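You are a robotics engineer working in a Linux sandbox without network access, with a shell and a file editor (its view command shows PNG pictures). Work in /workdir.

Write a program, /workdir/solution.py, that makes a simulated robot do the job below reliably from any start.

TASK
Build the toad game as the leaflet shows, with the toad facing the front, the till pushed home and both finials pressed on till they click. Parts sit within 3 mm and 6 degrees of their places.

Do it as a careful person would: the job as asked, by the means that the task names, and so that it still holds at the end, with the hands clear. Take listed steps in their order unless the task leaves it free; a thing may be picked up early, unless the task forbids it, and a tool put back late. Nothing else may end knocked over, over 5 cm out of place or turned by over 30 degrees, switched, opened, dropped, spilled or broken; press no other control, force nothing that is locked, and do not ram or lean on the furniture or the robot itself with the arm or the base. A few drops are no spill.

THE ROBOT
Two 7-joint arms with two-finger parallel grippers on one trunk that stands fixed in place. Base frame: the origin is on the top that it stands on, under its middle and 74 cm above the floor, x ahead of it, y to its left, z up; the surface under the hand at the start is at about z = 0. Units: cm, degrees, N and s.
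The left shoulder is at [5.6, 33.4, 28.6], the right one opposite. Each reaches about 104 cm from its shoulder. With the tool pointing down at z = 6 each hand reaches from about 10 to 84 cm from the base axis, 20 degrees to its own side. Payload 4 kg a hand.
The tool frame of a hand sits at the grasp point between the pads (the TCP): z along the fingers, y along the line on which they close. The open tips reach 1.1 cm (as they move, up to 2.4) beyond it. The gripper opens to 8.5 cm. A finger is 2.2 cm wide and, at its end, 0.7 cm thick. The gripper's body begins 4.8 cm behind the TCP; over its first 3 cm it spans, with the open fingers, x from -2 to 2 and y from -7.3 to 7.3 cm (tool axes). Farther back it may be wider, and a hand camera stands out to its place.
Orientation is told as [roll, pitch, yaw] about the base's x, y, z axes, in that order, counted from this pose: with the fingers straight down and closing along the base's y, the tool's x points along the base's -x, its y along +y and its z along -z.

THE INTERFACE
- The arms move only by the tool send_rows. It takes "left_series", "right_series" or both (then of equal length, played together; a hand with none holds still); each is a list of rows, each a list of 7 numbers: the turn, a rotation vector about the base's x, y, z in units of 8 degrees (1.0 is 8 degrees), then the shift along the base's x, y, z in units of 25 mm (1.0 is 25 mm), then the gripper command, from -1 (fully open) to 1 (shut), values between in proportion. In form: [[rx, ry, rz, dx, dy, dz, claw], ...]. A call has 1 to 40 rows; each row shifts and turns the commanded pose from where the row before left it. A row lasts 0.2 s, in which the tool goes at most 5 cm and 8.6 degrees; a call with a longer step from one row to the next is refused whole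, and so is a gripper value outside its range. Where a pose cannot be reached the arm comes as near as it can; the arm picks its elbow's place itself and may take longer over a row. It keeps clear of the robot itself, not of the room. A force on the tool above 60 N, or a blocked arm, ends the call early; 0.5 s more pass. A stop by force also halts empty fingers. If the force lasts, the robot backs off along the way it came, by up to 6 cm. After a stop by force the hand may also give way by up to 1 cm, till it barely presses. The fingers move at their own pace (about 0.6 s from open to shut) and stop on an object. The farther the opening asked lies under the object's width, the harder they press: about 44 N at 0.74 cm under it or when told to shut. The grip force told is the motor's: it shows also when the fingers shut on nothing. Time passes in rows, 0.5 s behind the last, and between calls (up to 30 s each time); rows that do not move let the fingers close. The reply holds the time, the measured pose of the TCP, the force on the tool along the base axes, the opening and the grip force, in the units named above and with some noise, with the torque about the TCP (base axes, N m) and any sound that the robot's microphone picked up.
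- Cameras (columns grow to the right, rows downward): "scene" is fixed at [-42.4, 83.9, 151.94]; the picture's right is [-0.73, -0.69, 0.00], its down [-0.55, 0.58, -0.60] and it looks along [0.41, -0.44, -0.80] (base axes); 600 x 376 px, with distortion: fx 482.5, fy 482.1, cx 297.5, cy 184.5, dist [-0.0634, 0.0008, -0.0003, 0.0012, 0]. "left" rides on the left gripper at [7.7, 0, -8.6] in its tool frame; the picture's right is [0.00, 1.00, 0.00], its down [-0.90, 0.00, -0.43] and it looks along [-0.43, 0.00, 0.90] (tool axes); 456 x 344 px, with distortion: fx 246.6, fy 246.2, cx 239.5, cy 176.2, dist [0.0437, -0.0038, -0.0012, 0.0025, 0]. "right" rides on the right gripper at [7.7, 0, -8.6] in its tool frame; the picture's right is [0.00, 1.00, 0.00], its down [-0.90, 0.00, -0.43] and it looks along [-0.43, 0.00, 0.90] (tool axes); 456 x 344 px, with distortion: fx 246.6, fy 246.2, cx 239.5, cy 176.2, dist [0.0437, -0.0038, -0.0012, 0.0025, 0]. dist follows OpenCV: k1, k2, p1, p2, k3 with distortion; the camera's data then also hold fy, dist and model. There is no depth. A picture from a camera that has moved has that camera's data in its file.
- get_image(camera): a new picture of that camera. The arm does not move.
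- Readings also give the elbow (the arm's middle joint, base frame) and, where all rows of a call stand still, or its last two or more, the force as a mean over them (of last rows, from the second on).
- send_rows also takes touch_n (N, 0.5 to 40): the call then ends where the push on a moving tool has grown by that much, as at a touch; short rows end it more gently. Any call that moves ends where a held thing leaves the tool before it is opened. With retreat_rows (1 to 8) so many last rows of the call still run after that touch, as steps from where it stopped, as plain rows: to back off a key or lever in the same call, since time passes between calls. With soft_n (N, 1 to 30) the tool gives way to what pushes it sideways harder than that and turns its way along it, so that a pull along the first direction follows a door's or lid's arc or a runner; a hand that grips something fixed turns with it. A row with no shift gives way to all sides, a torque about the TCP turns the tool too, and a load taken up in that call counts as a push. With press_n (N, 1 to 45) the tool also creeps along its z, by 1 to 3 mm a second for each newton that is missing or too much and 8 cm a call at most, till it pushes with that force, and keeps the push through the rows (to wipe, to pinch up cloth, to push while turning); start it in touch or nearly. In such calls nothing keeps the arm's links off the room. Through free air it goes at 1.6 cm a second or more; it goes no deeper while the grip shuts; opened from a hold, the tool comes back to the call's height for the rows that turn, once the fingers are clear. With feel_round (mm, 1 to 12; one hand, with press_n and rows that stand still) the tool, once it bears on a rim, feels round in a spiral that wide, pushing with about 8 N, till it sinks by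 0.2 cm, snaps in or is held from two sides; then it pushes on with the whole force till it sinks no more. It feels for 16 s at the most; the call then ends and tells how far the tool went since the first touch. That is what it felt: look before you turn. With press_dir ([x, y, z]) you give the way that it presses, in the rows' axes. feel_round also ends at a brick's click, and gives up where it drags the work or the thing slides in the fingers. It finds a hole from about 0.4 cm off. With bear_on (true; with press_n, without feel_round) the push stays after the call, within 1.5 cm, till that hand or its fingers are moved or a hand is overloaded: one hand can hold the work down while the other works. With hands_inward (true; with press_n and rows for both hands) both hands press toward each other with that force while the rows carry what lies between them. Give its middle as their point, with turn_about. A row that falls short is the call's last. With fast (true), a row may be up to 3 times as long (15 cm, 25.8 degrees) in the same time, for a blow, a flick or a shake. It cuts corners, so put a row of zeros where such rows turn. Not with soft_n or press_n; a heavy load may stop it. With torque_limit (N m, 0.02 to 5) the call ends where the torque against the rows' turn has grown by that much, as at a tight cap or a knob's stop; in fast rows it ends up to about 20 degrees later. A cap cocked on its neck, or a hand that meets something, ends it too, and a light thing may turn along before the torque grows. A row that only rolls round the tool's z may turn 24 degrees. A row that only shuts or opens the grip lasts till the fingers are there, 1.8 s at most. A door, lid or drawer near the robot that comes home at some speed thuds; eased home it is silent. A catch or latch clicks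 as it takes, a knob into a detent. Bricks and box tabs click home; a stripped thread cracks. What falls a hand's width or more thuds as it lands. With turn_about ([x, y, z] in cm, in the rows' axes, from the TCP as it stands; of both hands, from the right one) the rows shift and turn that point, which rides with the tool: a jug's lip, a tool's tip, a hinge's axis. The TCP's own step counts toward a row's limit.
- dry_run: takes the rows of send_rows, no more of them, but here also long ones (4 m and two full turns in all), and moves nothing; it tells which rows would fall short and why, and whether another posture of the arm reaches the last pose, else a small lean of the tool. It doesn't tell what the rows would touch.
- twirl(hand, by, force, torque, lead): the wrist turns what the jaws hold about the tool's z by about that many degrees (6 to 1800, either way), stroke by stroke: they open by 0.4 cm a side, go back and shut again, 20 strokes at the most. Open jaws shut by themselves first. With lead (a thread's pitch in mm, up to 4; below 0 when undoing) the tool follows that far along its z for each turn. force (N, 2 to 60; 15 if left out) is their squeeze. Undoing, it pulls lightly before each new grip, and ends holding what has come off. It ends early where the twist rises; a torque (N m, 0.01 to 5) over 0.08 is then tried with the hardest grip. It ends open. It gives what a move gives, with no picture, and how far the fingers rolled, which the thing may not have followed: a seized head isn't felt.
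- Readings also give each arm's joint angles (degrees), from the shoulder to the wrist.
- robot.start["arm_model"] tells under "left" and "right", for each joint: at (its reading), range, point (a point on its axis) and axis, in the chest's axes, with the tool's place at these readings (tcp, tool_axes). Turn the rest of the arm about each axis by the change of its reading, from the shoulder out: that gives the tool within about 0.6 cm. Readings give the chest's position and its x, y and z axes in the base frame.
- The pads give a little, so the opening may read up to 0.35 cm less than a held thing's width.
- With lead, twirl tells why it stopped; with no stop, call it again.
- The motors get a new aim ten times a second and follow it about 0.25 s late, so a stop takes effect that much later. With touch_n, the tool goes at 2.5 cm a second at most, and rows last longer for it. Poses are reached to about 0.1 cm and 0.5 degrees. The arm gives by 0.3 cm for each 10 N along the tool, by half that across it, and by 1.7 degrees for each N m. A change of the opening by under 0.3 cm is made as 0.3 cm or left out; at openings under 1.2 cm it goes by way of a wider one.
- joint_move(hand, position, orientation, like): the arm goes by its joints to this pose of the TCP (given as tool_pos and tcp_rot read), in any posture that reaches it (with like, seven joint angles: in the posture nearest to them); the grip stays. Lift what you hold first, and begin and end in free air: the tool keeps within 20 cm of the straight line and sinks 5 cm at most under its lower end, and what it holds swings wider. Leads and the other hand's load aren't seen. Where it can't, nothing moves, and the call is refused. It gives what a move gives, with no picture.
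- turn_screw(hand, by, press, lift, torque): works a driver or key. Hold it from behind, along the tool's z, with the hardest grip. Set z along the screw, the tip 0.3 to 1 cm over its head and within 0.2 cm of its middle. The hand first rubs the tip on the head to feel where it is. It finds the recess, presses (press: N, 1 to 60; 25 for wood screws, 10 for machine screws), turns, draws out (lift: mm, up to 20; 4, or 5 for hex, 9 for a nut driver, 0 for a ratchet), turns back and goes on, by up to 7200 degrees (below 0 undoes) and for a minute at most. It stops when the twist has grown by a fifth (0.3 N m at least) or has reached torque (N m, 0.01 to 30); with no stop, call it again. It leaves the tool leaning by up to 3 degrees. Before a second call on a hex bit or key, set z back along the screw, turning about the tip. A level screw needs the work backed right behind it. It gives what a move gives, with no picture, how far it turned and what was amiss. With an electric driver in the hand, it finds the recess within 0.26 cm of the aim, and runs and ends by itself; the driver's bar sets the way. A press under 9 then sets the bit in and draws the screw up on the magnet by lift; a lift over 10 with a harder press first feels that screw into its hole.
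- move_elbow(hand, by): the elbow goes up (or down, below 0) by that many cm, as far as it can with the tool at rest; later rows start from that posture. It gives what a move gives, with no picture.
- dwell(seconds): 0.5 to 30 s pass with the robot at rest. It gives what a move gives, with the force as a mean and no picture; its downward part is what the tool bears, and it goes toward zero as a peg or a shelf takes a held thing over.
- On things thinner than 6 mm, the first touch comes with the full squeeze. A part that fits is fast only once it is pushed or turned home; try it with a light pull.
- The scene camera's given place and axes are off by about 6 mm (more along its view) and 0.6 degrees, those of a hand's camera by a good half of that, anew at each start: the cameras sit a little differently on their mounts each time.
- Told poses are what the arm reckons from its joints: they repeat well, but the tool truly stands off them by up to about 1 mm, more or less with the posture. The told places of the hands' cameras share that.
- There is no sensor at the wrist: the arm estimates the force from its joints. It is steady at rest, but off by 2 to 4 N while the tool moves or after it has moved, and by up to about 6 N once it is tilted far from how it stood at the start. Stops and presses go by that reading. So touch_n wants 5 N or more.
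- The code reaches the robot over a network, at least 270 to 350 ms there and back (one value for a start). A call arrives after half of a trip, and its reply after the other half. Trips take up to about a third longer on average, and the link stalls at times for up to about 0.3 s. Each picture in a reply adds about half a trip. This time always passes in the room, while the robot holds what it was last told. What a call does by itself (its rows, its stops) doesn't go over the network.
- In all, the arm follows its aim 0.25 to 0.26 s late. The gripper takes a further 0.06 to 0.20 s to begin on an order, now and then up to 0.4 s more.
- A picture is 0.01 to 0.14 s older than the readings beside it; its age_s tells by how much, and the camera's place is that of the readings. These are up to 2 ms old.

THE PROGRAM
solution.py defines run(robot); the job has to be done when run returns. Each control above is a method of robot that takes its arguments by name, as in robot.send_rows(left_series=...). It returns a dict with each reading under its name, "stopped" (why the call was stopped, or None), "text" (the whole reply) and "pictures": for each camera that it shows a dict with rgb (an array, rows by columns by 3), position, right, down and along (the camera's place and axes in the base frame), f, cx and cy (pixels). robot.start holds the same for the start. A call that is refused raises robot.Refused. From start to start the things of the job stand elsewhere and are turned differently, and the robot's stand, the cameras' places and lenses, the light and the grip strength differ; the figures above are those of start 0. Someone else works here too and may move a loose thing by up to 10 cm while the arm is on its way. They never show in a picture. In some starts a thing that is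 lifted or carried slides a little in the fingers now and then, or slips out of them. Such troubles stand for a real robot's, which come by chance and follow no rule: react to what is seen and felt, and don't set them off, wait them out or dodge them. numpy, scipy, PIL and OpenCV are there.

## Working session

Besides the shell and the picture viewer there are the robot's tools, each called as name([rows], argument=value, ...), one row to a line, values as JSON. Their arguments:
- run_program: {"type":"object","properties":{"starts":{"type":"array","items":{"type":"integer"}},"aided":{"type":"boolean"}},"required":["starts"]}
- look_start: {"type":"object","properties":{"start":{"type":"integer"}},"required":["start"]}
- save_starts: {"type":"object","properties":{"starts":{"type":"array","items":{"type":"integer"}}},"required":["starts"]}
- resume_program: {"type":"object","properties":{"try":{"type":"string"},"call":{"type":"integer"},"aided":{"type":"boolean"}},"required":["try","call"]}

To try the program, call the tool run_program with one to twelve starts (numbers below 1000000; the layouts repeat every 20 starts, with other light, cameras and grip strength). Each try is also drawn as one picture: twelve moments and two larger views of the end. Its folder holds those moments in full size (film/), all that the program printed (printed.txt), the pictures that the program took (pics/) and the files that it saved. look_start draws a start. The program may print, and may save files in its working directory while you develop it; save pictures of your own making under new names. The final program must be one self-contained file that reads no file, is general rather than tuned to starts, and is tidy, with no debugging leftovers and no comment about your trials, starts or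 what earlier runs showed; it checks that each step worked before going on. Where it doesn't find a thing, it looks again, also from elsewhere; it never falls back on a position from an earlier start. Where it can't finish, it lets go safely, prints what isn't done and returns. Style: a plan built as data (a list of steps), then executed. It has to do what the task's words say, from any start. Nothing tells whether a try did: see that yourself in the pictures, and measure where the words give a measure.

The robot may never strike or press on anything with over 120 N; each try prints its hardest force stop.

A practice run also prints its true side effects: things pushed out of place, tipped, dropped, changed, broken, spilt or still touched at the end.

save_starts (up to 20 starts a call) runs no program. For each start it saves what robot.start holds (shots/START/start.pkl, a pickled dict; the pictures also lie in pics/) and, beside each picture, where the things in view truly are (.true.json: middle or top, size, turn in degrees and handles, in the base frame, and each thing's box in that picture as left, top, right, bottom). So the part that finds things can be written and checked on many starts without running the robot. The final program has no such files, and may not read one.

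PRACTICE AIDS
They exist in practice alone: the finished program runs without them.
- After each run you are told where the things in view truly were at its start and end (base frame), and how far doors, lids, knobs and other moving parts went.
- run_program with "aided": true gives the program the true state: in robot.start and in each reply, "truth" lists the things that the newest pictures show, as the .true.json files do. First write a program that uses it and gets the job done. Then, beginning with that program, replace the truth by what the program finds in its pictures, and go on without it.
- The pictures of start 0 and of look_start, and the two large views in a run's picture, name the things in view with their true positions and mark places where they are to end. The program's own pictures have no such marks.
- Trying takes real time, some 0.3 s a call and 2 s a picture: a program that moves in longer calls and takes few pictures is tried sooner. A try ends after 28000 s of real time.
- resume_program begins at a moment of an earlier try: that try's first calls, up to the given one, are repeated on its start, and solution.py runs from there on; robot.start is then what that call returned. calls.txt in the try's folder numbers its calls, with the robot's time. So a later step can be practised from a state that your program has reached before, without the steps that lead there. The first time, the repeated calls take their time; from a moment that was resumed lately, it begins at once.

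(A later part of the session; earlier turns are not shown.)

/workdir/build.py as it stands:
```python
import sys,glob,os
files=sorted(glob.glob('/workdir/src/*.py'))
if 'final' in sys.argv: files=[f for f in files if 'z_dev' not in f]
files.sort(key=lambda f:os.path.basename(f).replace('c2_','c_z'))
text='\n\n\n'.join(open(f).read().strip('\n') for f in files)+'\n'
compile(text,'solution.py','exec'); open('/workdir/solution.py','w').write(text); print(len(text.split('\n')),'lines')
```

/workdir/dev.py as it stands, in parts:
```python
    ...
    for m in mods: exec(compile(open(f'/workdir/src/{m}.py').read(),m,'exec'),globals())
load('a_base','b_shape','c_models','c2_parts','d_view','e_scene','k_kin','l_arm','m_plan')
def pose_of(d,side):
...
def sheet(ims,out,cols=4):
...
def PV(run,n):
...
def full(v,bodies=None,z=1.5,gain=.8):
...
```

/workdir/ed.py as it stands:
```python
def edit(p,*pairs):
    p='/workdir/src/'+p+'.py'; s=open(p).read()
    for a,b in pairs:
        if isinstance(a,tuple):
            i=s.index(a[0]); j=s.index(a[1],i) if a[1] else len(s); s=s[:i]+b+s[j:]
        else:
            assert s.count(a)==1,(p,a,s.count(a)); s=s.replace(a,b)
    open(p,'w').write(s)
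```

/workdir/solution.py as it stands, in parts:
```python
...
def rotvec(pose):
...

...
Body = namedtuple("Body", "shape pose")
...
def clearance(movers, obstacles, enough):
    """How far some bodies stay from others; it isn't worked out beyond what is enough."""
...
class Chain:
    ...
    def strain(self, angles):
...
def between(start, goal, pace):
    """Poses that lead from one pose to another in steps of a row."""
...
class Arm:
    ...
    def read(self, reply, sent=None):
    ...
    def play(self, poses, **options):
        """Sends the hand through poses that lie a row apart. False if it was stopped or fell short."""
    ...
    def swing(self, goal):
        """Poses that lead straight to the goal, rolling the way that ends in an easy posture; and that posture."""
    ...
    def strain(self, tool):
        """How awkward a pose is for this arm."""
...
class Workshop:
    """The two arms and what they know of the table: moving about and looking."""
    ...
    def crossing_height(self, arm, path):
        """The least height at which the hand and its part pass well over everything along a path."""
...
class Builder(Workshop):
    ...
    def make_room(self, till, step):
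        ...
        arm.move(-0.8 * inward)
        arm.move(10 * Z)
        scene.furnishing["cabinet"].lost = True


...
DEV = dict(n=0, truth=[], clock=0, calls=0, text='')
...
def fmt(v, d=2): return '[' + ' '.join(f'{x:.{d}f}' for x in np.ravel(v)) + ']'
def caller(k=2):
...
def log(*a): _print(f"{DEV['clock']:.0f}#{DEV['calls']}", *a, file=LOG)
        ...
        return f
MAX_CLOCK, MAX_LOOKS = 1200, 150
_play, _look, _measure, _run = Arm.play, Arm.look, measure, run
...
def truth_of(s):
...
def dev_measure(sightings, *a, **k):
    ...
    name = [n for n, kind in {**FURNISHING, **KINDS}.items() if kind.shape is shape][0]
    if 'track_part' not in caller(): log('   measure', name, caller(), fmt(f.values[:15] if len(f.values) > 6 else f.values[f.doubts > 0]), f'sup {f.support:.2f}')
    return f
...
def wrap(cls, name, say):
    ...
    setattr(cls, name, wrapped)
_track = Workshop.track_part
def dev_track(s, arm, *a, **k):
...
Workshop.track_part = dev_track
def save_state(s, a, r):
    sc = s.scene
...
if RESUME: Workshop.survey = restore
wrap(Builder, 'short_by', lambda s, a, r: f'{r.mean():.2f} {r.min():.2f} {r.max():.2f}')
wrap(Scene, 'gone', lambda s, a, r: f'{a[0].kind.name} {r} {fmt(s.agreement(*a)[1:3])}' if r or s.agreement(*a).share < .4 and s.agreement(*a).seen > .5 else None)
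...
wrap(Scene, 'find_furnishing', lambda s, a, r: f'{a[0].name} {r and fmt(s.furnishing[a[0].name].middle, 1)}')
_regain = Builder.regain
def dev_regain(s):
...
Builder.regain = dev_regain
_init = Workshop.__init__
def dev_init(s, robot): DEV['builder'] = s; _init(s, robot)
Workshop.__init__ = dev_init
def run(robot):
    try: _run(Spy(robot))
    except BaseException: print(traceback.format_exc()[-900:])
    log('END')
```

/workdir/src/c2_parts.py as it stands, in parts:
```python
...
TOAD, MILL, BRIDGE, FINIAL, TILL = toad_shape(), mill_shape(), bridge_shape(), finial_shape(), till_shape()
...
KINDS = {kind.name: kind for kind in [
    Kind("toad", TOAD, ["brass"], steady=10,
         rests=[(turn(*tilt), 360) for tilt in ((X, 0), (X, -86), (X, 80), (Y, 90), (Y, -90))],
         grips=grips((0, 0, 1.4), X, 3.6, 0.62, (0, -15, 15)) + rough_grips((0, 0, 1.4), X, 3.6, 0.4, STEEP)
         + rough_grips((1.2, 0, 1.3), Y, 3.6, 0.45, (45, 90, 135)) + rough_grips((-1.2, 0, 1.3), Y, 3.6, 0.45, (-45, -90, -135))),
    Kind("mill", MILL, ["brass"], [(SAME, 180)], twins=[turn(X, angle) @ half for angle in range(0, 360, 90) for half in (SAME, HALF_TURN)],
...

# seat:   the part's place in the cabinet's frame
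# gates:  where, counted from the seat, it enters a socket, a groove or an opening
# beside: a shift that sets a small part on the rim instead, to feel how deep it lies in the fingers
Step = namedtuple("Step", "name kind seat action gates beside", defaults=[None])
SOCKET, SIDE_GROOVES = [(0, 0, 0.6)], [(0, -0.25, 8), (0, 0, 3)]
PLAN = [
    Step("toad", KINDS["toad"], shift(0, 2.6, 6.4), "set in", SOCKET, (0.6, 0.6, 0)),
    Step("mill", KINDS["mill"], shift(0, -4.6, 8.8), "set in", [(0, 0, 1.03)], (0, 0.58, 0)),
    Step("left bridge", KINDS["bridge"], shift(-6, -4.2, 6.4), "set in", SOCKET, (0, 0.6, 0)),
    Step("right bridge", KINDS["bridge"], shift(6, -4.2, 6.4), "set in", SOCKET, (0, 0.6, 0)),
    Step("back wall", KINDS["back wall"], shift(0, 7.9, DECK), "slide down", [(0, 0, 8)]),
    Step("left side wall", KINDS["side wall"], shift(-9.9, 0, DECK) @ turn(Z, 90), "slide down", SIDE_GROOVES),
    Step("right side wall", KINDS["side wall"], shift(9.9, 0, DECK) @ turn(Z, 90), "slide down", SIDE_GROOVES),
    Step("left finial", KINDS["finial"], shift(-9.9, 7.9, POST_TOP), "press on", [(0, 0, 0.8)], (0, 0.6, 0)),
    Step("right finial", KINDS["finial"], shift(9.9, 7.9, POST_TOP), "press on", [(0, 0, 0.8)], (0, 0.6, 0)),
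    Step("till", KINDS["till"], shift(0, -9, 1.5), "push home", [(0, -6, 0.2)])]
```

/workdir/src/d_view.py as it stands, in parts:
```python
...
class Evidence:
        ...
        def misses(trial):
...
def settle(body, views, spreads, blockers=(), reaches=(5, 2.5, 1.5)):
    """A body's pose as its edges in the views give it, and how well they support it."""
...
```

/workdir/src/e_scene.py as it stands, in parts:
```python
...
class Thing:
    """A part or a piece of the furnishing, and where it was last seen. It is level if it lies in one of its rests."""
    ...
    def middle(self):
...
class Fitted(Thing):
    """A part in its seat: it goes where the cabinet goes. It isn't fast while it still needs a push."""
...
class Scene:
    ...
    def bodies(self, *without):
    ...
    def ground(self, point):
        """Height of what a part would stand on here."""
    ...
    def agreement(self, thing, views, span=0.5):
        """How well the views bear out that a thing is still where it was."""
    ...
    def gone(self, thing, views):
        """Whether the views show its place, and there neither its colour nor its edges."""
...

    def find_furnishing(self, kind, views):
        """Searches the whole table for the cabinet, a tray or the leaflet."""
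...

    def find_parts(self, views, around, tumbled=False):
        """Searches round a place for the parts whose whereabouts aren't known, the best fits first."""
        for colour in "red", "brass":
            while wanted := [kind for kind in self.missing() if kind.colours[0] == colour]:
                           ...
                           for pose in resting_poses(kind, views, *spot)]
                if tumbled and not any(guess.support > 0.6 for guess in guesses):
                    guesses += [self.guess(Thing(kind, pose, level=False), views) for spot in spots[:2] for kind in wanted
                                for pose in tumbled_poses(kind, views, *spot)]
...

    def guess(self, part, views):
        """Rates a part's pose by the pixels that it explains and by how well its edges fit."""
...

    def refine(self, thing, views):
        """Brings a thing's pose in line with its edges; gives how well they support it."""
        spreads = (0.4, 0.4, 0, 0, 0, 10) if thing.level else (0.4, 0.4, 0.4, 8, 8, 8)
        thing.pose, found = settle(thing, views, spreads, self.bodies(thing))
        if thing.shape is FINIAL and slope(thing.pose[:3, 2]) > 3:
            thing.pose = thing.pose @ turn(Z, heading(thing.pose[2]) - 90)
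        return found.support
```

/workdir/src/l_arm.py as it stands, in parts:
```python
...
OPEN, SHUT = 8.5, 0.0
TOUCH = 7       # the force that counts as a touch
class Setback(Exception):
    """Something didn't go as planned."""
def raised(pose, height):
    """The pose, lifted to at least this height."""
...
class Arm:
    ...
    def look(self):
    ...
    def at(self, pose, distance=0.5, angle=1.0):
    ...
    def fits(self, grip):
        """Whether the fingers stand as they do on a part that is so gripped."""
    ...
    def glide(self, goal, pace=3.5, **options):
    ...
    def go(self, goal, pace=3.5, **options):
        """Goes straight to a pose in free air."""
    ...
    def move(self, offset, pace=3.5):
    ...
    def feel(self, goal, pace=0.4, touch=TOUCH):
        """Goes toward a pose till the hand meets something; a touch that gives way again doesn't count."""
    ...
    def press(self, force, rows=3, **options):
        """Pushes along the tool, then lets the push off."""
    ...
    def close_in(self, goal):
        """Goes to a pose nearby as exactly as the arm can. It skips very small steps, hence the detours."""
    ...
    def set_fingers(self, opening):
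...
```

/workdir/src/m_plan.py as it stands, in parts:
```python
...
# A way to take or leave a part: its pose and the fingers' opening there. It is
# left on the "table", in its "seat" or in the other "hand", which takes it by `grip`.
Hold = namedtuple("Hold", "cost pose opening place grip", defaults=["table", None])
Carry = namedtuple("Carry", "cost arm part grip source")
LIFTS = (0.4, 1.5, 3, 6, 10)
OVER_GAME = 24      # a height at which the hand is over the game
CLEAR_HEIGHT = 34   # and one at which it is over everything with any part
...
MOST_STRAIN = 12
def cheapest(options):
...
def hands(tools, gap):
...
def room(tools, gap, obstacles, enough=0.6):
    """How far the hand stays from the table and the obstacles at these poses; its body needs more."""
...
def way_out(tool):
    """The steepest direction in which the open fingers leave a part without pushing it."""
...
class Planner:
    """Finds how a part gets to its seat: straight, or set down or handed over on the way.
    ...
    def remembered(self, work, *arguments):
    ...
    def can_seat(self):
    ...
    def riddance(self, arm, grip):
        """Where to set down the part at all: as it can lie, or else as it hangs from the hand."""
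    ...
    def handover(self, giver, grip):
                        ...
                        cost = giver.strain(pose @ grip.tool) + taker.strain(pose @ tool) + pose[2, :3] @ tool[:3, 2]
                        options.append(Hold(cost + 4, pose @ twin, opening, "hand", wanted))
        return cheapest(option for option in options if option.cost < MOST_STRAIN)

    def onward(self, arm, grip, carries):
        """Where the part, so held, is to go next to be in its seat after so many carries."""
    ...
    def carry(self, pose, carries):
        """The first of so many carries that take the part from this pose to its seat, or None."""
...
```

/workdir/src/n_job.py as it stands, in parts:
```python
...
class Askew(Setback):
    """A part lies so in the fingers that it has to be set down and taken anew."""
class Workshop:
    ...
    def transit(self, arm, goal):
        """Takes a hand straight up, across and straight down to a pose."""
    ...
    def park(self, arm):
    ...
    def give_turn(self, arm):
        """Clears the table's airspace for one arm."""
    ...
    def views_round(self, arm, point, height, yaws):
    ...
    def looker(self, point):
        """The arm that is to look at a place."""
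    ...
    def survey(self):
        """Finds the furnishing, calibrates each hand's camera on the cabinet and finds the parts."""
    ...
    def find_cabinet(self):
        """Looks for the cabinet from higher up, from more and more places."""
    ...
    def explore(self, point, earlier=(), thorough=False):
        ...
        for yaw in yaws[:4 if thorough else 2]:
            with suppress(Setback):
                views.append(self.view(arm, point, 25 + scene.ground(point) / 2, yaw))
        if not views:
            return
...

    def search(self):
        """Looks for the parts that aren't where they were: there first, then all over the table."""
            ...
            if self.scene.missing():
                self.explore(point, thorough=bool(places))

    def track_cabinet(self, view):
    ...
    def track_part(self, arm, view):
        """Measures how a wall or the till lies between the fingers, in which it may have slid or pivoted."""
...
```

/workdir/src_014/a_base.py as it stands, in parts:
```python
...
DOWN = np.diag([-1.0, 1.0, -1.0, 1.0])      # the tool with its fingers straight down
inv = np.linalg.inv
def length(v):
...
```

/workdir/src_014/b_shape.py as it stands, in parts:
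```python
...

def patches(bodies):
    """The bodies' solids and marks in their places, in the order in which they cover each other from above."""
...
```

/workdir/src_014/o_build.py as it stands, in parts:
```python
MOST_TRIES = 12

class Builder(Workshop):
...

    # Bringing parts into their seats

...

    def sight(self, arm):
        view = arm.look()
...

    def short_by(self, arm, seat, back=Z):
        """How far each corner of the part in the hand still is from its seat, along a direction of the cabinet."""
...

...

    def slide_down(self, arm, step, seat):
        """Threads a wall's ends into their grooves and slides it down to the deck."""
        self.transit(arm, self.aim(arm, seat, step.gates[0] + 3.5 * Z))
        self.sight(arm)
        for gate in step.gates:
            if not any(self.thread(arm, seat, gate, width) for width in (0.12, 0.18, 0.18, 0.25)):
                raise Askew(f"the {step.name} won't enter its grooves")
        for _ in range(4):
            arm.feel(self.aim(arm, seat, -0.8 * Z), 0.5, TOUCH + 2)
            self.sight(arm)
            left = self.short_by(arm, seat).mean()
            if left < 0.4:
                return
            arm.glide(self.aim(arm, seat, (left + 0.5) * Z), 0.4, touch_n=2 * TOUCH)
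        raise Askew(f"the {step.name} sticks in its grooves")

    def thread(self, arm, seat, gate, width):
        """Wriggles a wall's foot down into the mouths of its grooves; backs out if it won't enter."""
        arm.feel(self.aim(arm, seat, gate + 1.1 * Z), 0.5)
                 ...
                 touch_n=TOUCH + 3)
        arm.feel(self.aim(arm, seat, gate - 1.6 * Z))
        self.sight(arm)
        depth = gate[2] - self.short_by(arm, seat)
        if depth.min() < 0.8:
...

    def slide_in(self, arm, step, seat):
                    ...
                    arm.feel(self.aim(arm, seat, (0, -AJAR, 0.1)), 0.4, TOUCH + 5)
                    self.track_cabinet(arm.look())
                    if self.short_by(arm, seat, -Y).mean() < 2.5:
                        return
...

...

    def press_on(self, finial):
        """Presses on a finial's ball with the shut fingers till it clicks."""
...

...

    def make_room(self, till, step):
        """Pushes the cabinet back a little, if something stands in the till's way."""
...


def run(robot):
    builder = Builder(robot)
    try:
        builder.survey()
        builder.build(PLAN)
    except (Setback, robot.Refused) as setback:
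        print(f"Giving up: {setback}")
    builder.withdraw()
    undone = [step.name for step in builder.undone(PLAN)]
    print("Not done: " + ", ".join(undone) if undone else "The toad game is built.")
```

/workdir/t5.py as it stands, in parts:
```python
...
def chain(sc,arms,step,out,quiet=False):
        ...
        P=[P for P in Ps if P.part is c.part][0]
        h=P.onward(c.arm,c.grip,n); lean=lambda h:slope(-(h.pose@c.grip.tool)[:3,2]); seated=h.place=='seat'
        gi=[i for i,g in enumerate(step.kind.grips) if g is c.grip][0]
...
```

```bash
cd /workdir && cat t36.py | head -20; cat > t52.py <<'E'
from t36 import *
def offs(sc,p,views):
    pose,f=settle(p,views,(0.3,0.3,0.3,4,4,4) if p.shape is not TILL else (.2,.2,.05,0,0,1),sc.bodies(p),(5,2.5,1.5))
    _,f0=settle(p,views,(0.05,0.05,0.05,0,0,0),sc.bodies(p),(1.5,))
    return length(f.values[:3]),length(f.values[3:]),f.support,f0.support,f.values[:3]
for run,ns in (('014_start21',None),('014_start34',None),('014_start36',None)):
    ns=[e[1] for e in IDX if e[0]==run and 'views_round' in e[2]] or [int(f[-7:-4]) for f in sorted(glob.glob(f'runs/{run}/v*.pkl'))[-2:]]
    V=[PV(run,n) for n in ns[-2:]]; sc=V[-1].scene; print(run,ns)
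    for name,p in sc.fitted.items():
        d,a,s,s0,vec=offs(sc,p,V); m=sc.agreement(p,V); o=f'  {name:16s} d {d:.2f} a {a:.1f} sup {s:.2f} seat-sup {s0:.2f} share {m.share:.2f} |'
        for off in (0.6*Z,-0.5*Y,):
            q=Fitted(p.kind,shift(-off)@p.seat,p.cabinet); sc.fitted[name]=q
            d,a,s,s0,vec=offs(sc,q,V); o+=f' {d:.2f}/{a:.0f} {s:.2f} {s0:.2f} |'
        sc.fitted[name]=p; print(o)
    ims=[full(v,None,z=1.4) for v in V]; sheet(ims,f'tmp/r{run[-2:]}.png',2)
E
python t52.py
```

```text
# cabinet tracking offline
from dev import *
from multiprocessing import Pool
def index():
    L=[]
    for run in sorted(glob.glob('runs/014_*')+glob.glob('runs/012_*')):
        for f in sorted(glob.glob(run+'/v*.pkl')):
            d=pickle.load(open(f,'rb')); L.append((run[5:],int(f[-7:-4]),d['where'],len(d['fitted']),d['held'] and d['held'][0]))
    return L
if not os.path.exists('tmp/index.pkl'): pickle.dump(index(),open('tmp/index.pkl','wb'))
IDX=pickle.load(open('tmp/index.pkl','rb'))
def one(e):
    run,n,where,nf,held=e; v=PV(run,n); sc=v.scene; cab=sc.furnishing['cabinet']
    t=[t for t in v.d['truth'] if 'cabinet' in t['name']]
    if not t: return None
    t=t[0]; bl=sc.bodies(cab)
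    pose,f=settle(cab,[v],(0.3,0.3,0,0,0,1.5),bl,(7,3,1.5))
    tr=trace(CABINET,pose,v,v.hand+bl,1.5); col=outline(CABINET,pose,v,v.hand+bl)[3]
    per={c:(int((col==c).sum()),float(tr.weights[col==c].mean())) for c in set(col)}
    # a false start, 4 cm off
014_start21 [67, 68]
  toad             d 0.25 a 3.8 sup 0.40 seat-sup 0.37 share 0.43 | 0.33/4 0.38 0.35 | 0.53/5 0.41 0.20 |
  mill             d 0.14 a 1.6 sup 0.90 seat-sup 0.78 share 0.86 | 0.48/2 0.89 0.78 | 0.62/1 0.89 0.06 |
  left bridge      d 0.36 a 2.4 sup 0.82 seat-sup 0.73 share 0.62 | 0.35/1 0.82 0.85 | 0.60/2 0.79 0.11 |
  right bridge     d 0.20 a 1.3 sup 0.76 seat-sup 0.72 share 0.56 | 0.26/3 0.75 0.76 | 0.59/2 0.74 0.14 |
  back wall        d 0.13 a 2.1 sup 0.83 seat-sup 0.82 share 0.70 | 0.20/3 0.94 0.14 | 0.53/1 0.97 0.13 |
  left side wall   d 0.21 a 9.0 sup 0.56 seat-sup 0.80 share 0.92 | 0.64/4 0.94 0.40 | 0.37/7 0.56 0.68 |
  right side wall  d 0.04 a 0.4 sup 0.94 seat-sup 0.94 share 0.95 | 0.69/1 1.00 0.53 | 0.36/0 0.92 0.88 |
  left finial      d 0.25 a 5.4 sup 0.82 seat-sup 0.78 share 0.68 | 0.35/6 0.84 0.64 | 0.55/3 0.70 0.28 |
  right finial     d 0.09 a 1.9 sup 0.84 seat-sup 0.83 share 0.78 | 0.63/2 0.86 0.53 | 0.57/1 0.88 0.30 |
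  till             d 0.12 a 0.0 sup 0.73 seat-sup 0.77 share 0.55 | 0.08/0 0.79 0.79 | 0.58/0 0.75 0.08 |
014_start34 [82, 83]
  toad             d 0.37 a 4.2 sup 0.45 seat-sup 0.31 share 0.52 | 0.29/5 0.43 0.39 | 0.69/6 0.45 0.15 |
  mill             d 0.28 a 2.9 sup 0.78 seat-sup 0.69 share 0.80 | 0.31/5 0.73 0.70 | 0.57/4 0.78 0.07 |
  left bridge      d 0.16 a 1.3 sup 0.71 seat-sup 0.68 share 0.51 | 0.17/3 0.68 0.68 | 0.60/2 0.76 0.06 |
  right bridge     d 0.32 a 1.0 sup 0.75 seat-sup 0.63 share 0.54 | 0.22/2 0.72 0.72 | 0.60/2 0.73 0.06 |
  back wall        d 0.24 a 0.9 sup 0.89 seat-sup 0.80 share 0.55 | 0.50/5 0.85 0.19 | 0.46/6 0.85 0.15 |
  left side wall   d 0.17 a 0.5 sup 0.88 seat-sup 0.79 share 0.96 | 0.48/1 0.87 0.60 | 0.21/0 0.88 0.80 |
  right side wall  d 0.42 a 2.0 sup 1.00 seat-sup 0.76 share 0.97 | 0.57/2 0.98 0.35 | 0.40/6 0.57 0.77 |
  left finial      d 0.11 a 2.1 sup 0.76 seat-sup 0.69 share 0.83 | 0.49/1 0.75 0.40 | 0.48/2 0.75 0.18 |
  right finial     d 0.24 a 1.9 sup 0.84 seat-sup 0.78 share 0.73 | 0.39/2 0.84 0.56 | 0.50/2 0.84 0.20 |
  till             d 0.12 a 0.0 sup 0.78 seat-sup 0.74 share 0.55 | 0.17/0 0.77 0.76 | 0.62/0 0.79 0.12 |
014_start36 [71, 72]
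  toad             d 0.45 a 3.5 sup 0.50 seat-sup 0.31 share 0.45 | 0.23/4 0.52 0.47 | 0.72/5 0.41 0.18 |
  mill             d 0.14 a 1.6 sup 0.94 seat-sup 0.90 share 0.84 | 0.43/2 0.94 0.82 | 0.55/2 0.93 0.11 |
  left bridge      d 0.17 a 1.8 sup 0.72 seat-sup 0.75 share 0.47 | 0.09/2 0.76 0.76 | 0.59/2 0.78 0.07 |
  right bridge     d 0.52 a 0.6 sup 0.80 seat-sup 0.75 share 0.50 | 0.18/1 0.86 0.82 | 0.70/4 0.74 0.10 |
  back wall        d 0.14 a 2.8 sup 1.01 seat-sup 1.02 share 0.67 | 0.39/2 1.04 0.18 | 0.43/2 1.04 0.13 |
  left side wall   d 0.13 a 0.6 sup 0.84 seat-sup 0.96 share 0.93 | 0.51/1 0.86 0.67 | 0.34/1 0.85 0.79 |
  right side wall  d 0.05 a 4.5 sup 0.57 seat-sup 0.68 share 0.86 | 0.63/1 0.84 0.36 | 0.43/5 0.55 0.61 |
  left finial      d 0.07 a 1.4 sup 0.85 seat-sup 0.84 share 0.73 | 0.52/2 0.84 0.43 | 0.50/1 0.78 0.29 |
  right finial     d 0.09 a 2.1 sup 0.77 seat-sup 0.80 share 0.69 | 0.43/2 0.80 0.56 | 0.51/2 0.77 0.29 |
  till             d 0.08 a 0.1 sup 0.91 seat-sup 0.90 share 0.63 | 0.09/0 0.94 0.92 | 0.56/0 0.91 0.10 |
```

View /workdir/tmp/r21.png

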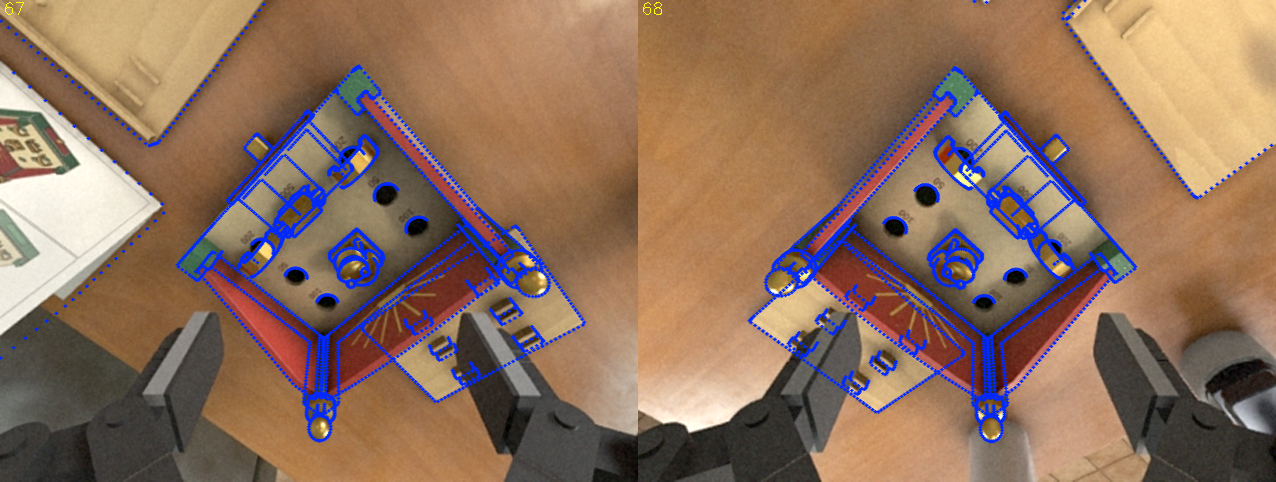

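```bash
cd /workdir && python - <<'E'
from ed import edit
edit('e_scene',
("""        if thing.shape is FINIAL and slope(thing.pose[:3, 2]) > 3:
            thing.pose = thing.pose @ turn(Z, heading(thing.pose[2]) - 90)
""",""),
("""    def find_parts(self, views, around, tumbled=False):
        \"\"\"Searches round a place for the parts whose whereabouts aren't known, the best fits first.\"\"\"
""","""    def find_parts(self, views, around, fallen=False):
        \"\"\"Searches round a place for the parts whose whereabouts aren't known, the best fits first.

        Parts that have fallen may also lie in their seats, or aslant on other things.
        \"\"\"
"""),
("""                if tumbled and not any(guess.support > 0.6 for guess in guesses):
""","""                guesses += [self.guess(Thing(step.kind, self.cabinet @ step.seat), views) for step in PLAN
                            if fallen and step.kind in wanted and step.name not in self.fitted]
                if fallen and not any(guess.support > 0.6 and guess.merit > 0 for guess in guesses):
"""),
("""    def find_furnishing(self""","""    def offset(self, thing, views):
        \"\"\"How far to the side of its place the views show a thing.\"\"\"
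        return length(settle(thing, views, (0.3, 0.3, 0, 0, 0, 2), self.bodies(thing))[1].values[:2])

    def seat_part(self, name, part, seat, fast):
        self.loose.remove(part)
        self.fitted[name] = Fitted(part.kind, seat, self.furnishing["cabinet"], fast)

    def unseat(self, name):
        part = self.fitted.pop(name)
        self.loose.append(Thing(part.kind, part.pose))
        self.loose[-1].lost = True

    def find_furnishing(self"""))
edit('b_shape',("def patches(bodies)",'''def crown(shape, pose):
    """A high point of a body, near its middle."""
    points = apply(pose, shape.skin)
    return points[np.argmax(points[:, 2] - 0.3 * length((points - apply(pose, shape.middle))[:, :2]))]


def patches(bodies)'''))
edit('c2_parts',(("# seat:   the part's",None),'''# seat:   the part's place in the cabinet's frame
# insert: how the hand brings it there
# finish: what makes it fast once the hand has let go
# gates:  where, counted from the seat, it enters a socket, a groove or an opening
# beside: a shift that sets a small part on the rim instead, to feel how deep it lies in the fingers
Step = namedtuple("Step", "name kind seat insert finish gates beside", defaults=[None])
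SOCKET, PIN, SIDE_GROOVES = [(0, 0, 0.6)], [(0, 0, 0.8)], [(0, -0.25, 8), (0, 0, 3)]
PLAN = [Step(name, KINDS[kind], *rest) for name, kind, *rest in [
    ("toad", "toad", shift(0, 2.6, 6.4), "set in", None, SOCKET, (0.6, 0.6, 0)),
    ("mill", "mill", shift(0, -4.6, 8.8), "set in", None, [(0, 0, 1.03)], (0, 0.58, 0)),
    ("left bridge", "bridge", shift(-6, -4.2, 6.4), "set in", None, SOCKET, (0, 0.6, 0)),
    ("right bridge", "bridge", shift(6, -4.2, 6.4), "set in", None, SOCKET, (0, 0.6, 0)),
    ("back wall", "back wall", shift(0, 7.9, DECK), "slide down", "press down", [(0, 0, 8)]),
    ("left side wall", "side wall", shift(-9.9, 0, DECK) @ turn(Z, 90), "slide down", "press down", SIDE_GROOVES),
    ("right side wall", "side wall", shift(9.9, 0, DECK) @ turn(Z, 90), "slide down", "press down", SIDE_GROOVES),
    ("left finial", "finial", shift(-9.9, 7.9, POST_TOP), "set in", "click on", PIN, (0, 0.6, 0)),
    ("right finial", "finial", shift(9.9, 7.9, POST_TOP), "set in", "click on", PIN, (0, 0.6, 0)),
    ("till", "till", shift(0, -9, 1.5), "slide in", "push home", [(0, -6, 0.2)])]]
'''))
edit('o_build',
(("MOST_TRIES = 12","    # Bringing parts into their seats"),'''MOST_TRIES = 14


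class Builder(Workshop):
    """Carries out the steps of a plan."""

    def __init__(self, robot, plan):
        super().__init__(robot)
        self.plan, self.doubted = plan, set()
        self.actions = {"set in": self.set_in, "slide down": self.slide_down, "slide in": self.slide_in,
                        "press down": partial(self.press, forces=[12]), "click on": partial(self.press, forces=[25, 45]),
                        "push home": self.push_home}

    def planner(self, part, step, cabinet=None):
        return Planner(self.scene, self.arms, part, step, self.scene.cabinet if cabinet is None else cabinet)

    @property
    def holder(self):
        return next((arm for arm in self.arms if arm.part), None)

    def undone(self):
        return [step for step in self.plan if step.name not in self.scene.fitted or not self.scene.fitted[step.name].fast]

    def build(self):
        """Works through the plan. It is done when a last look shows every part in its seat."""
        tries = Counter()
        while max(tries.values(), default=0) < MOST_TRIES:
            step = next(iter(self.undone()), None)
            name = step.name if step else "last look"
            try:
                if any(thing.lost for thing in [*self.scene.loose, self.scene.furnishing["cabinet"]]):
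                    self.regain()
                    continue
                if step:
                    self.advance(step)
                else:
                    self.review()
                    if not self.undone():
                        return
            except (Setback, self.robot.Refused) as setback:
                print(f"{name}: {setback}")
            tries[name] += 1

    def advance(self, step):
        """Brings a step on by one carry, or makes its part fast once it is in."""
        if step.name in self.scene.fitted:
            self.actions[step.finish](step)
            self.scene.fitted[step.name].fast = True
        elif arm := self.holder or self.fetch(step):
            try:
                self.deliver(arm, step)
            except Askew as setback:
                print(f"{step.name}: {setback}")
                self.set_aside(self.holder)

    def withdraw(self):
        """Lets go of what is still held and takes the hands clear."""
        if self.holder:
            with suppress(Setback, self.robot.Refused):
                self.set_aside(self.holder)
        for arm in self.arms * 2:
            with suppress(Setback, self.robot.Refused):
                self.park(arm)

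    # Checking the work

    def regain(self):
        """Finds again what has been moved or has fallen. A fall may have hit the game, or ended in a seat."""
        scene, cabinet = self.scene, self.scene.furnishing["cabinet"]
        if cabinet.lost:
            self.find_cabinet()
        if scene.fitted and any(part.lost and length(part.middle[:2] - cabinet.middle[:2]) < 14 + part.shape.radius
                                and part.middle[2] > DECK for part in scene.loose):
            self.review()
        self.search()
        for step, part in itertools.product(self.plan, list(scene.loose)):
            seated = any(np.all(np.less(apart(part.pose @ twin, cabinet.pose @ step.seat), (0.25, 6)))
                         for twin in part.kind.twins)
            if seated and part.kind is step.kind and step.name not in {*scene.fitted, *self.doubted}:
                scene.seat_part(step.name, part, step.seat, not step.finish)
                self.doubted.add(step.name)

    def review(self):
        """Looks the game over from both sides of its front."""
        scene, cabinet = self.scene, self.scene.furnishing["cabinet"]
        views = self.views_round(self.looker(cabinet.middle), cabinet.middle, 28,
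                                 heading(cabinet.pose[:3, 1]) + np.array([-45, 45]))
        self.inspect(views)
        for step in self.plan:
            part = scene.fitted.get(step.name)
            if part and step.finish == "push home":
                part.fast = scene.offset(part, views) < 0.25
            elif part and not step.finish and scene.offset(part, views) > 0.45:
                scene.unseat(step.name)

    def inspect(self, views):
        """Strikes from the fitted parts those that the views don't show in their seats."""
        for view in views:
            self.track_cabinet(view)
        for name, part in list(self.scene.fitted.items()):
            if self.scene.gone(part, views):
                self.scene.unseat(name)

    # Taking and leaving parts

    def fetch(self, step):
        """Picks up a part for a step and gives the arm that holds it; or prepares for that and gives None."""
        parts = [part for part in self.scene.loose if part.kind is step.kind]
        on_game = [part for part in parts if self.scene.ground(part.middle) == DECK]
        planners = [self.planner(part, step) for part in on_game or parts]
        if not planners:
            return self.search(thorough=True)
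        if not planners[0].can_seat():
            return self.make_room(planners[0].part, step)
        for carries in 1, 2, 3:
            if carry := cheapest(planner.carry(planner.part.pose, carries) for planner in planners):
                self.pick_up(carry)
                return carry.arm
        return self.nudge(planners[0])

    def pick_up(self, carry):
        arm, part, grip, opening = carry.arm, carry.part, carry.grip, carry.source.opening
        part.pose = carry.source.pose
        tool = part.pose @ grip.tool
        out, obstacles = way_out(tool), self.scene.bodies()
        back = next((back for back in (8, 10, 12, 15) if room([shift(back * out) @ tool], OPEN, obstacles) > 0.4), 18)
        self.give_turn(arm)
        arm.opening = OPEN
        self.transit(arm, shift(back * out) @ tool)
        self.confirm(part, arm.look())
        tool = part.pose @ grip.tool
        tips = apply(tool, gripper_shapes(round(opening, 1))[0].corners)
        above = min(np.max(apply(part.pose, part.shape.corners) @ out) - np.min(tips @ out) + 0.6, 8)
        arm.set_fingers(opening)
        arm.close_in(shift(above * out) @ tool)
        arm.feel(tool, 0.5, TOUCH + 1)
        if arm.at(tool, 0.25):
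            arm.set_fingers(SHUT)
        closed = arm.tool
        if arm.fits(grip):
            arm.glide(shift(2.5 * out) @ arm.sent, 0.7)
            if not arm.fits(grip):
                arm.feel(closed)
        if not arm.fits(grip):
            part.lost = True
            self.scene.misses.append(tool)
            arm.set_fingers(opening)
            arm.move(8 * out)
            raise Setback(f"the fingers didn't get hold of the {part.kind.name}")
        arm.part, arm.grip = part, grip._replace(tool=grip.tool @ shift(apply(inv(tool), closed[:3, 3]) * (1, 0, 1)))
        arm.move(5 * Z, 1.5)

    def confirm(self, part, view):
        """Measures a part from close by, and makes sure that it and its neighbours haven't been moved."""
        before = part.middle
        for other in self.scene.loose:
            other.lost = length(other.middle - before) < 16 and self.scene.gone(other, [view])
        support = self.scene.refine(part, [view])
        moved = length(part.middle - before) > 0.6
        part.lost |= support < (0.45 if moved else 0.2)
        if moved or any(other.lost for other in self.scene.loose):
            raise Setback("a part isn't where it was seen")

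    def deliver(self, arm, step):
        """Takes the part in a hand to its seat, or to where it can be taken anew."""
        part = arm.part
        if "red" in part.kind.colours and not arm.grip.rough:
            self.track_part(arm, arm.look())
        planner = self.planner(part, step)
        target = next(filter(None, (planner.onward(arm, arm.grip, carries) for carries in (1, 2, 3))), None)
        if not target:
            raise Askew(f"the {part.kind.name} can't be brought on as it is held")
        if target.place != "seat":
            return (self.set_down if target.place == "table" else self.hand_over)(arm, target)
        seat = inv(self.scene.cabinet) @ target.pose
        self.give_turn(arm)
        self.actions[step.insert](arm, step, seat)
        self.scene.seat_part(step.name, part, seat, not step.finish)
        self.release(arm, target.opening)
        if step.insert == "slide in":
            arm.move(-2 * self.scene.cabinet[:3, 1], 0.8)
        arm.move(3 * Z, 0.8)
        arm.go(raised(arm.sent, OVER_GAME))
        arm.set_fingers(OPEN)
        self.inspect([arm.look()])

    def release(self, arm, opening):
        arm.part = None
        arm.set_fingers(opening)

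    def set_aside(self, arm):
        target = self.planner(arm.part, None).riddance(arm, arm.grip)
        if not target:
            raise Setback("there is no place to set the part down")
        self.set_down(arm, target)

    def set_down(self, arm, target):
        part, tool = arm.part, target.pose @ arm.grip.tool
        self.give_turn(arm)
        self.transit(arm, shift(0, 0, 2 + part.shape.radius) @ tool)
        arm.feel(shift(0, 0, -0.8) @ tool, 0.5)
        part.lost, part.level = True, True
        self.release(arm, target.opening)
        arm.move(7 * way_out(tool), 1.5)

    def hand_over(self, giver, target):
        """Holds a part out, and lets go of it once the other hand has it."""
        def aside(arm, tool):
            return shift(0, 14 * arm.outward, 0) @ tool @ shift(0, 0, -8)

        part, taker = giver.part, giver.other
        given = next(twin @ giver.grip.tool for twin in [target.twin])
        self.give_turn(giver)
        self.transit(giver, target.pose @ giver.grip.tool)
        part.pose, part.level = part.pose @ target.twin, False
        taker.opening, taker.parked = OPEN, False
        self.transit(taker, aside(taker, part.pose @ target.grip.tool))
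        taker.go(part.pose @ target.grip.tool @ shift(0, 0, -8), 2)
        self.scene.refine(part, [taker.look()], hands([giver.tool], giver.gap))
        tool = part.pose @ target.grip.tool
        taker.set_fingers(target.opening)
        taker.feel(tool, 0.5, TOUCH + 3)
        if taker.at(tool, 0.4):
            taker.set_fingers(SHUT)
        if taker.fits(target.grip):
            self.release(giver, giver.gap + 1.6)
            taker.part, taker.grip = part, target.grip
        idle = giver if taker.part else taker
        idle.set_fingers(max(idle.opening, target.opening))
        clear = aside(idle, idle.sent)
        idle.go(idle.sent @ shift(0, 0, -8), 1.5)
        idle.go(clear)
        self.park(idle)
        if idle is taker:
            raise Askew(f"the {part.kind.name} couldn't be handed over")

'''.replace("        given = next(twin @ giver.grip.tool for twin in [target.twin])\n","")),
(("    def sight(self, arm)","    def short_by"),'''    def sight(self, arm, follow=True):
        view = arm.look()
        self.track_cabinet(view)
        if not arm.fits(arm.grip):
            raise Askew(f"the {arm.part.kind.name} has shifted in the fingers")
        if follow and "red" in arm.part.kind.colours:
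            self.track_part(arm, view)

'''),
(("    def slide_down(self","    def thread("),'''    def slide_down(self, arm, step, seat):
        """Threads a wall's ends into their grooves and slides it down to the deck."""
        leaning = seat @ turn(Y, 1 - len(step.gates))       # a side wall's top keeps off the tall groove's bottom
        self.transit(arm, self.aim(arm, leaning, step.gates[0] + 3.5 * Z))
        self.sight(arm)
        for gate in step.gates:
            if not any(self.thread(arm, leaning, gate, width) for width in (0.12, 0.18, 0.18, 0.25)):
                raise Askew(f"the {step.name} won't enter its grooves")
        for _ in range(4):
            arm.feel(self.aim(arm, seat, -0.8 * Z), 0.5, TOUCH + 2)
            left = self.short_by(arm, seat).mean()
            if left < 2.2:
                return
            arm.glide(self.aim(arm, seat, (left + 0.5) * Z), 0.4, touch_n=2 * TOUCH)
            self.sight(arm)
        raise Askew(f"the {step.name} sticks in its grooves")

'''),
("""        arm.feel(self.aim(arm, seat, gate - 1.6 * Z))
        self.sight(arm)
""","""        arm.feel(self.aim(arm, seat, gate - 1.6 * Z))
        self.sight(arm, follow=gate[2] > 5)     # lower down, the posts hide the wall's end
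"""),
("""                    self.track_cabinet(arm.look())
                    if self.short_by""","""                    with suppress(Setback):
                        self.track_cabinet(arm.look())
                    if self.short_by"""),
(("    def press_on(self","    def make_room"),'''    def press(self, step, forces):
        """Presses on a part with the shut fingers, harder till it clicks. A touch then tells whether it is down."""
        top = crown(*self.scene.fitted[step.name]) + fingertip(SHUT) * Z
        arm, pressing = self.bring_fingertips([shift(top) @ turn(Z, yaw) @ DOWN for yaw in range(0, 360, 30)], 3)
        arm.set_fingers(SHUT)

        def height():
            arm.feel(shift(0, 0, -0.7) @ pressing)
            return (arm.tool - pressing)[2, 3]

        found = height()
        for force in forces if found > -0.4 else []:
            heard = arm.press(force, 6)
            found = height()
            if "snap" in heard or "click" in heard:
                break
        arm.glide(shift(0, 0, 1.5) @ arm.sent, 1)
        arm.go(raised(arm.sent, OVER_GAME))
        if abs(found) > 0.3:
            self.scene.unseat(step.name)
            self.doubted.add(step.name)
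            raise Setback("it doesn't sit at the height of its seat")

    def push_home(self, step):
        """Pushes on the till's knob with the shut fingers, a little past where it is home."""
        till = self.scene.fitted[step.name].pose
        inward = till[:3, 1]
        arm, start = self.bring_fingertips([till @ shift(0, -6.3, 0.8 + fingertip(SHUT)) @ turn(Z, yaw) @ DOWN
                                            for yaw in (-90, 90)], 10)
        arm.go(start, 0.5, touch_n=TOUCH + 3)
        arm.glide(shift(2.9 * inward) @ start, 0.25, touch_n=30)
        arm.move(-1.5 * inward, 0.8)
        arm.go(raised(arm.sent, OVER_GAME))

    def nudge(self, planner):
        raise Setback("the part can't be gripped where it lies")

'''),
(("def run(robot)",None),'''def run(robot):
    builder = Builder(robot, PLAN)
    try:
        builder.survey()
        builder.build()
    except (Setback, robot.Refused) as setback:
        print(f"Giving up: {setback}")
    builder.withdraw()
    undone = [step.name for step in builder.undone()]
    print("Not done: " + ", ".join(undone) if undone else "The toad game is built.")
'''))
edit('m_plan',('''left on the "table", in its "seat" or in the other "hand", which takes it by `grip`.
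Hold = namedtuple("Hold", "cost pose opening place grip", defaults=["table", None])''','''left on the "table", in its "seat" or in the other "hand", which takes a twin of it by a grip.
Hold = namedtuple("Hold", "cost pose opening place twin grip", defaults=["table", None, None])'''),
('Hold(cost + 4, pose @ twin, opening, "hand", wanted)','Hold(cost + 4, pose, opening, "hand", twin, wanted)'))
edit('e_scene',("def refine(self, thing, views):","def refine(self, thing, views, blockers=()):"),("settle(thing, views, spreads, self.bodies(thing))\n","settle(thing, views, spreads, [*blockers, *self.bodies(thing)])\n"))
edit('n_job',("def search(self):","def search(self, thorough=False):"),("thorough=bool(places))","thorough=thorough or bool(places))"))
E
```

```text
(no output)
```

```bash
cd /workdir && python - <<'E'
from ed import edit
edit('o_build',("        part.lost, part.level = True, True\n","        part.lost = True\n"),
('''    def nudge(self, planner):
        raise Setback("the part can't be gripped where it lies")
''','''    # Making room

    def nudge(self, planner):
        """Pushes a part that can't be gripped where it lies a little way off."""
        push = planner.nudging()
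        if not push:
            raise Setback("the part can't be reached")
        self.give_turn(push.arm)
        push.arm.opening, planner.part.lost = SHUT, True
        self.transit(push.arm, shift(0, 0, 8) @ push.tool)
        push.arm.feel(push.tool, 0.5)
        push.arm.glide(shift(push.way) @ raised(push.tool, push.arm.tool[2, 3]), 0.25, touch_n=TOUCH + 3)
        push.arm.glide(shift(-0.15 * push.way) @ push.arm.sent)
        push.arm.move(8 * Z, 1.5)
'''),
("""        arm.move(10 * Z)
        scene.furnishing""","""        arm.move(10 * Z)
        scene.furnishing"""))
edit('m_plan',('Carry = namedtuple("Carry", "cost arm part grip source")\n','Carry = namedtuple("Carry", "cost arm part grip source")\nPush = namedtuple("Push", "cost arm tool way")\n'))
s=open('src/m_plan.py').read()
s+='''
    def nudging(self):
        """How the shut fingers push the part off to where it can be gripped, or at least elsewhere."""
        (shape, pose), middle, pushes = self.part, self.part.middle, []
        points = apply(pose, shape.skin)
        for yaw, height in itertools.product(range(0, 360, 30), points[:, 2].min() + np.array([0.25, 0.8, 1.4])):
            along, across = ((points - middle) @ turn(Z, yaw)[:3, :2]).T
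            ahead, met = turn(Z, yaw)[:3, 0], (np.abs(across) < 1) & (points[:, 2] > height + 0.3)
            if met.any() and clearance([Body(shape, shift(d * ahead + 0.3 * Z) @ pose) for d in (1, 2.5, 4)], self.obstacles, 1) > 0:
                start = shift(*(middle + (along[met].min() - 1.6) * ahead)[:2], height + fingertip(SHUT))
                for tool in (start @ turn(Z, yaw + roll) @ DOWN for roll in range(0, 360, 90)):
                    down = [shift(0, 0, lift) @ tool for lift in (0, *LIFTS)]
                    if (room([shift(d * ahead) @ tool for d in (1.5, 3, 4.5)], SHUT, self.obstacles) > 0.1
                            and room(down, SHUT, [*self.obstacles, self.part]) > 0.1):
                        pushes += [Push(arm.strain(tool) + height, arm, tool, 4.5 * ahead) for arm in self.arms]
        pushes = sorted((push for push in pushes if push.cost < MOST_STRAIN + middle[2]), key=lambda push: push.cost)
        helpful = (push for carries in (1, 2, 3) for push in pushes
                   if self.remembered(self.carry, shift(0.8 * push.way) @ pose, carries))
        return next(itertools.chain(helpful, pushes), None)
'''
open('src/m_plan.py','w').write(s)
edit('z_dev',
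(("_track = Workshop.track_part","def save_state"),'''def spied(f):
    def g(shape, view, held, pads, blockers):
        t = time.process_time(); r = f(shape, view, held, pads, blockers); DEV['held'] = (r[1], time.process_time() - t); return r
    return g
follow_wall, follow_till = spied(follow_wall), spied(follow_till)
_track = Workshop.track_part
def dev_track(s, arm, *a, **k):
    g = arm.grip.tool
    try: _track(s, arm, *a, **k)
    finally:
        m = arm.part.shape.middle
        log('   held', arm.part.kind.name, 'moved', fmt(apply(inv(arm.grip.tool), m) - apply(inv(g), m)), fmt(rotvec(inv(arm.grip.tool) @ g), 1), f"sup {DEV['held'][0]:.2f}", truth_of(arm))
Workshop.track_part = dev_track
'''),
("if 'track_part' not in caller(): log(","if not any(n in caller() for n in ('follow', 'guess', 'gone')): log("),
("wrap(Builder, 'short_by'","""wrap(Scene, 'offset', lambda s, a, r: f'{a[0].kind.name} {r:.2f}')
_pick = Builder.pick_up
def dev_pick(s, c):
    log('PICK', c.part.kind.name, c.arm.side, 'g', [i for i, g in enumerate(c.part.kind.grips) if g is c.grip], c.grip.width, 'rough' * c.grip.rough, f'cost {c.cost:.1f} open {c.source.opening:.1f}', fmt(c.part.middle, 1), 'level' * c.part.level, f'lean {slope(-(c.source.pose @ c.grip.tool)[:3, 2]):.0f}')
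    _pick(s, c)
Builder.pick_up = dev_pick
wrap(Builder, 'short_by'"""),
(("_regain = Builder.regain","_init = Workshop"),'''_explore = Workshop.explore
def dev_explore(s, point, *a, **k):
    known = [p for p in s.scene.loose if not p.lost]; n = DEV['n']; t = time.process_time()
    _explore(s, point, *a, **k)
    if k.get('thorough'):
        log('EXPLORED views', n + 1, DEV['n'], f'{time.process_time() - t:.0f}s')
        for p in s.scene.loose:
            if p not in known:
                T = [t for t in DEV['truth'] if p.kind.name in t['name'].replace('toad game', '')]
                log('FOUND', p.kind.name, fmt(p.middle, 1), f'tilt {slope(p.pose[:3, 2]):.0f}', 'level' * p.level, 'true', [(t['centre'], t['tilt'], t['yaw']) for t in sorted(T, key=lambda t: length(p.middle - t['centre']))[:1]])
Workshop.explore = dev_explore
DROPS = {}
_transit = Workshop.transit
def dev_transit(s, arm, goal):
    name = arm.part and arm.part.kind.name
    if DROPS.get(name) and caller() .split('<')[0] in ('set_in', 'slide_down', 'slide_in'):
        share = DROPS[name].pop(0)
        if share is not None:
            path, _ = arm.swing(goal); h = s.crossing_height(arm, path)
            if share: 
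                path = [raised(p, h) for p in path]; arm.play(between(arm.sent, path[0], 3.5) + path[:max(1, int(share * len(path)))])
            log('DROP', name, fmt(arm.part.middle, 1)); part = arm.part; arm.part = None; arm.set_fingers(arm.gap + 1.0); part.lost = True
            raise Setback('dev drop')
    _transit(s, arm, goal)
Workshop.transit = dev_transit
'''),
("def dev_init(s, robot): DEV['builder'] = s; _init(s, robot)","""def dev_init(s, robot):
    DEV['builder'] = s; _init(s, robot)
    if DROP_TEST:
        rng = np.random.default_rng(int(abs(robot.start['left_tool_pos'][0] * 1000 + robot.start['right_tool_pos'][1] * 100)))
        for n in DROP_TEST: DROPS.setdefault(n, []).append(rng.choice([0, 0.01, 0.2, 0.4, 0.6]))
DROP_TEST = []"""),
("MAX_CLOCK, MAX_LOOKS = 1200, 150","MAX_CLOCK, MAX_LOOKS = 1600, 220"))
E
sed -i "s/seated=h.place=='seat'/seated=h.place=='seat'/" t5.py; python build.py && python -c "
import ast,sys,builtins
src=open('solution.py').read(); t=ast.parse(src)
import symtable
def walk(tb,glob):
    for s in tb.get_symbols():
        if s.is_global() and s.is_referenced() and s.get_name() not in glob and not hasattr(builtins,s.get_name()): print('undefined',s.get_name(),tb.get_name())
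    for c in tb.get_children(): walk(c,glob)
top=symtable.symtable(src,'s','exec'); glob={s.get_name() for s in top.get_symbols() if s.is_assigned() or s.is_imported() or s.is_namespace()}
walk(top,glob)
" 
```

```text
2226 lines
```

```bash
cd /workdir && cat > chk.py <<'E'
import builtins,symtable,ast,re
src=open('solution.py').read()
def walk(tb,glob):
    for s in tb.get_symbols():
        if s.is_global() and s.is_referenced() and s.get_name() not in glob and not hasattr(builtins,s.get_name()): print('undefined',s.get_name(),tb.get_name())
        if tb.get_type()=='function' and s.is_local() and not s.is_referenced() and not s.is_parameter() and s.get_name()!='_' and not any(s.get_name() in c.get_identifiers() for c in tb.get_children()): print('unused',s.get_name(),tb.get_name())
    for c in tb.get_children(): walk(c,glob)
top=symtable.symtable(src,'s','exec'); glob={s.get_name() for s in top.get_symbols() if s.is_assigned() or s.is_imported() or s.is_namespace()}
walk(top,glob)
body=src.split('# ======================= DEV')[0]
for n in ast.walk(ast.parse(body)):
    if isinstance(n,ast.FunctionDef) and not n.name.startswith('__') and n.name!='run' and len(re.findall(r'\b'+n.name+r'\b',body))<2: print('never used',n.name)
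for g in glob:
    if len(re.findall(r'\b'+g+r'\b',body))==1 and g!='run': print('once',g)
E
python chk.py
```

```text
unused angles lathe
unused grow lathe
unused pose patches
unused circle cabinet_shape
unused square cabinet_shape
unused middles blobs
unused logs follow_wall
unused cabinet_pose calibrate
unused pads_pose calibrate
unused deck calibrate
unused known missing
unused shape room
unused rocked layings
unused spot layings
unused tool nudging
unused load crossing_height
unused arm find_cabinet
unused top press
unused shape dev_measure
unused h dev_transit
```

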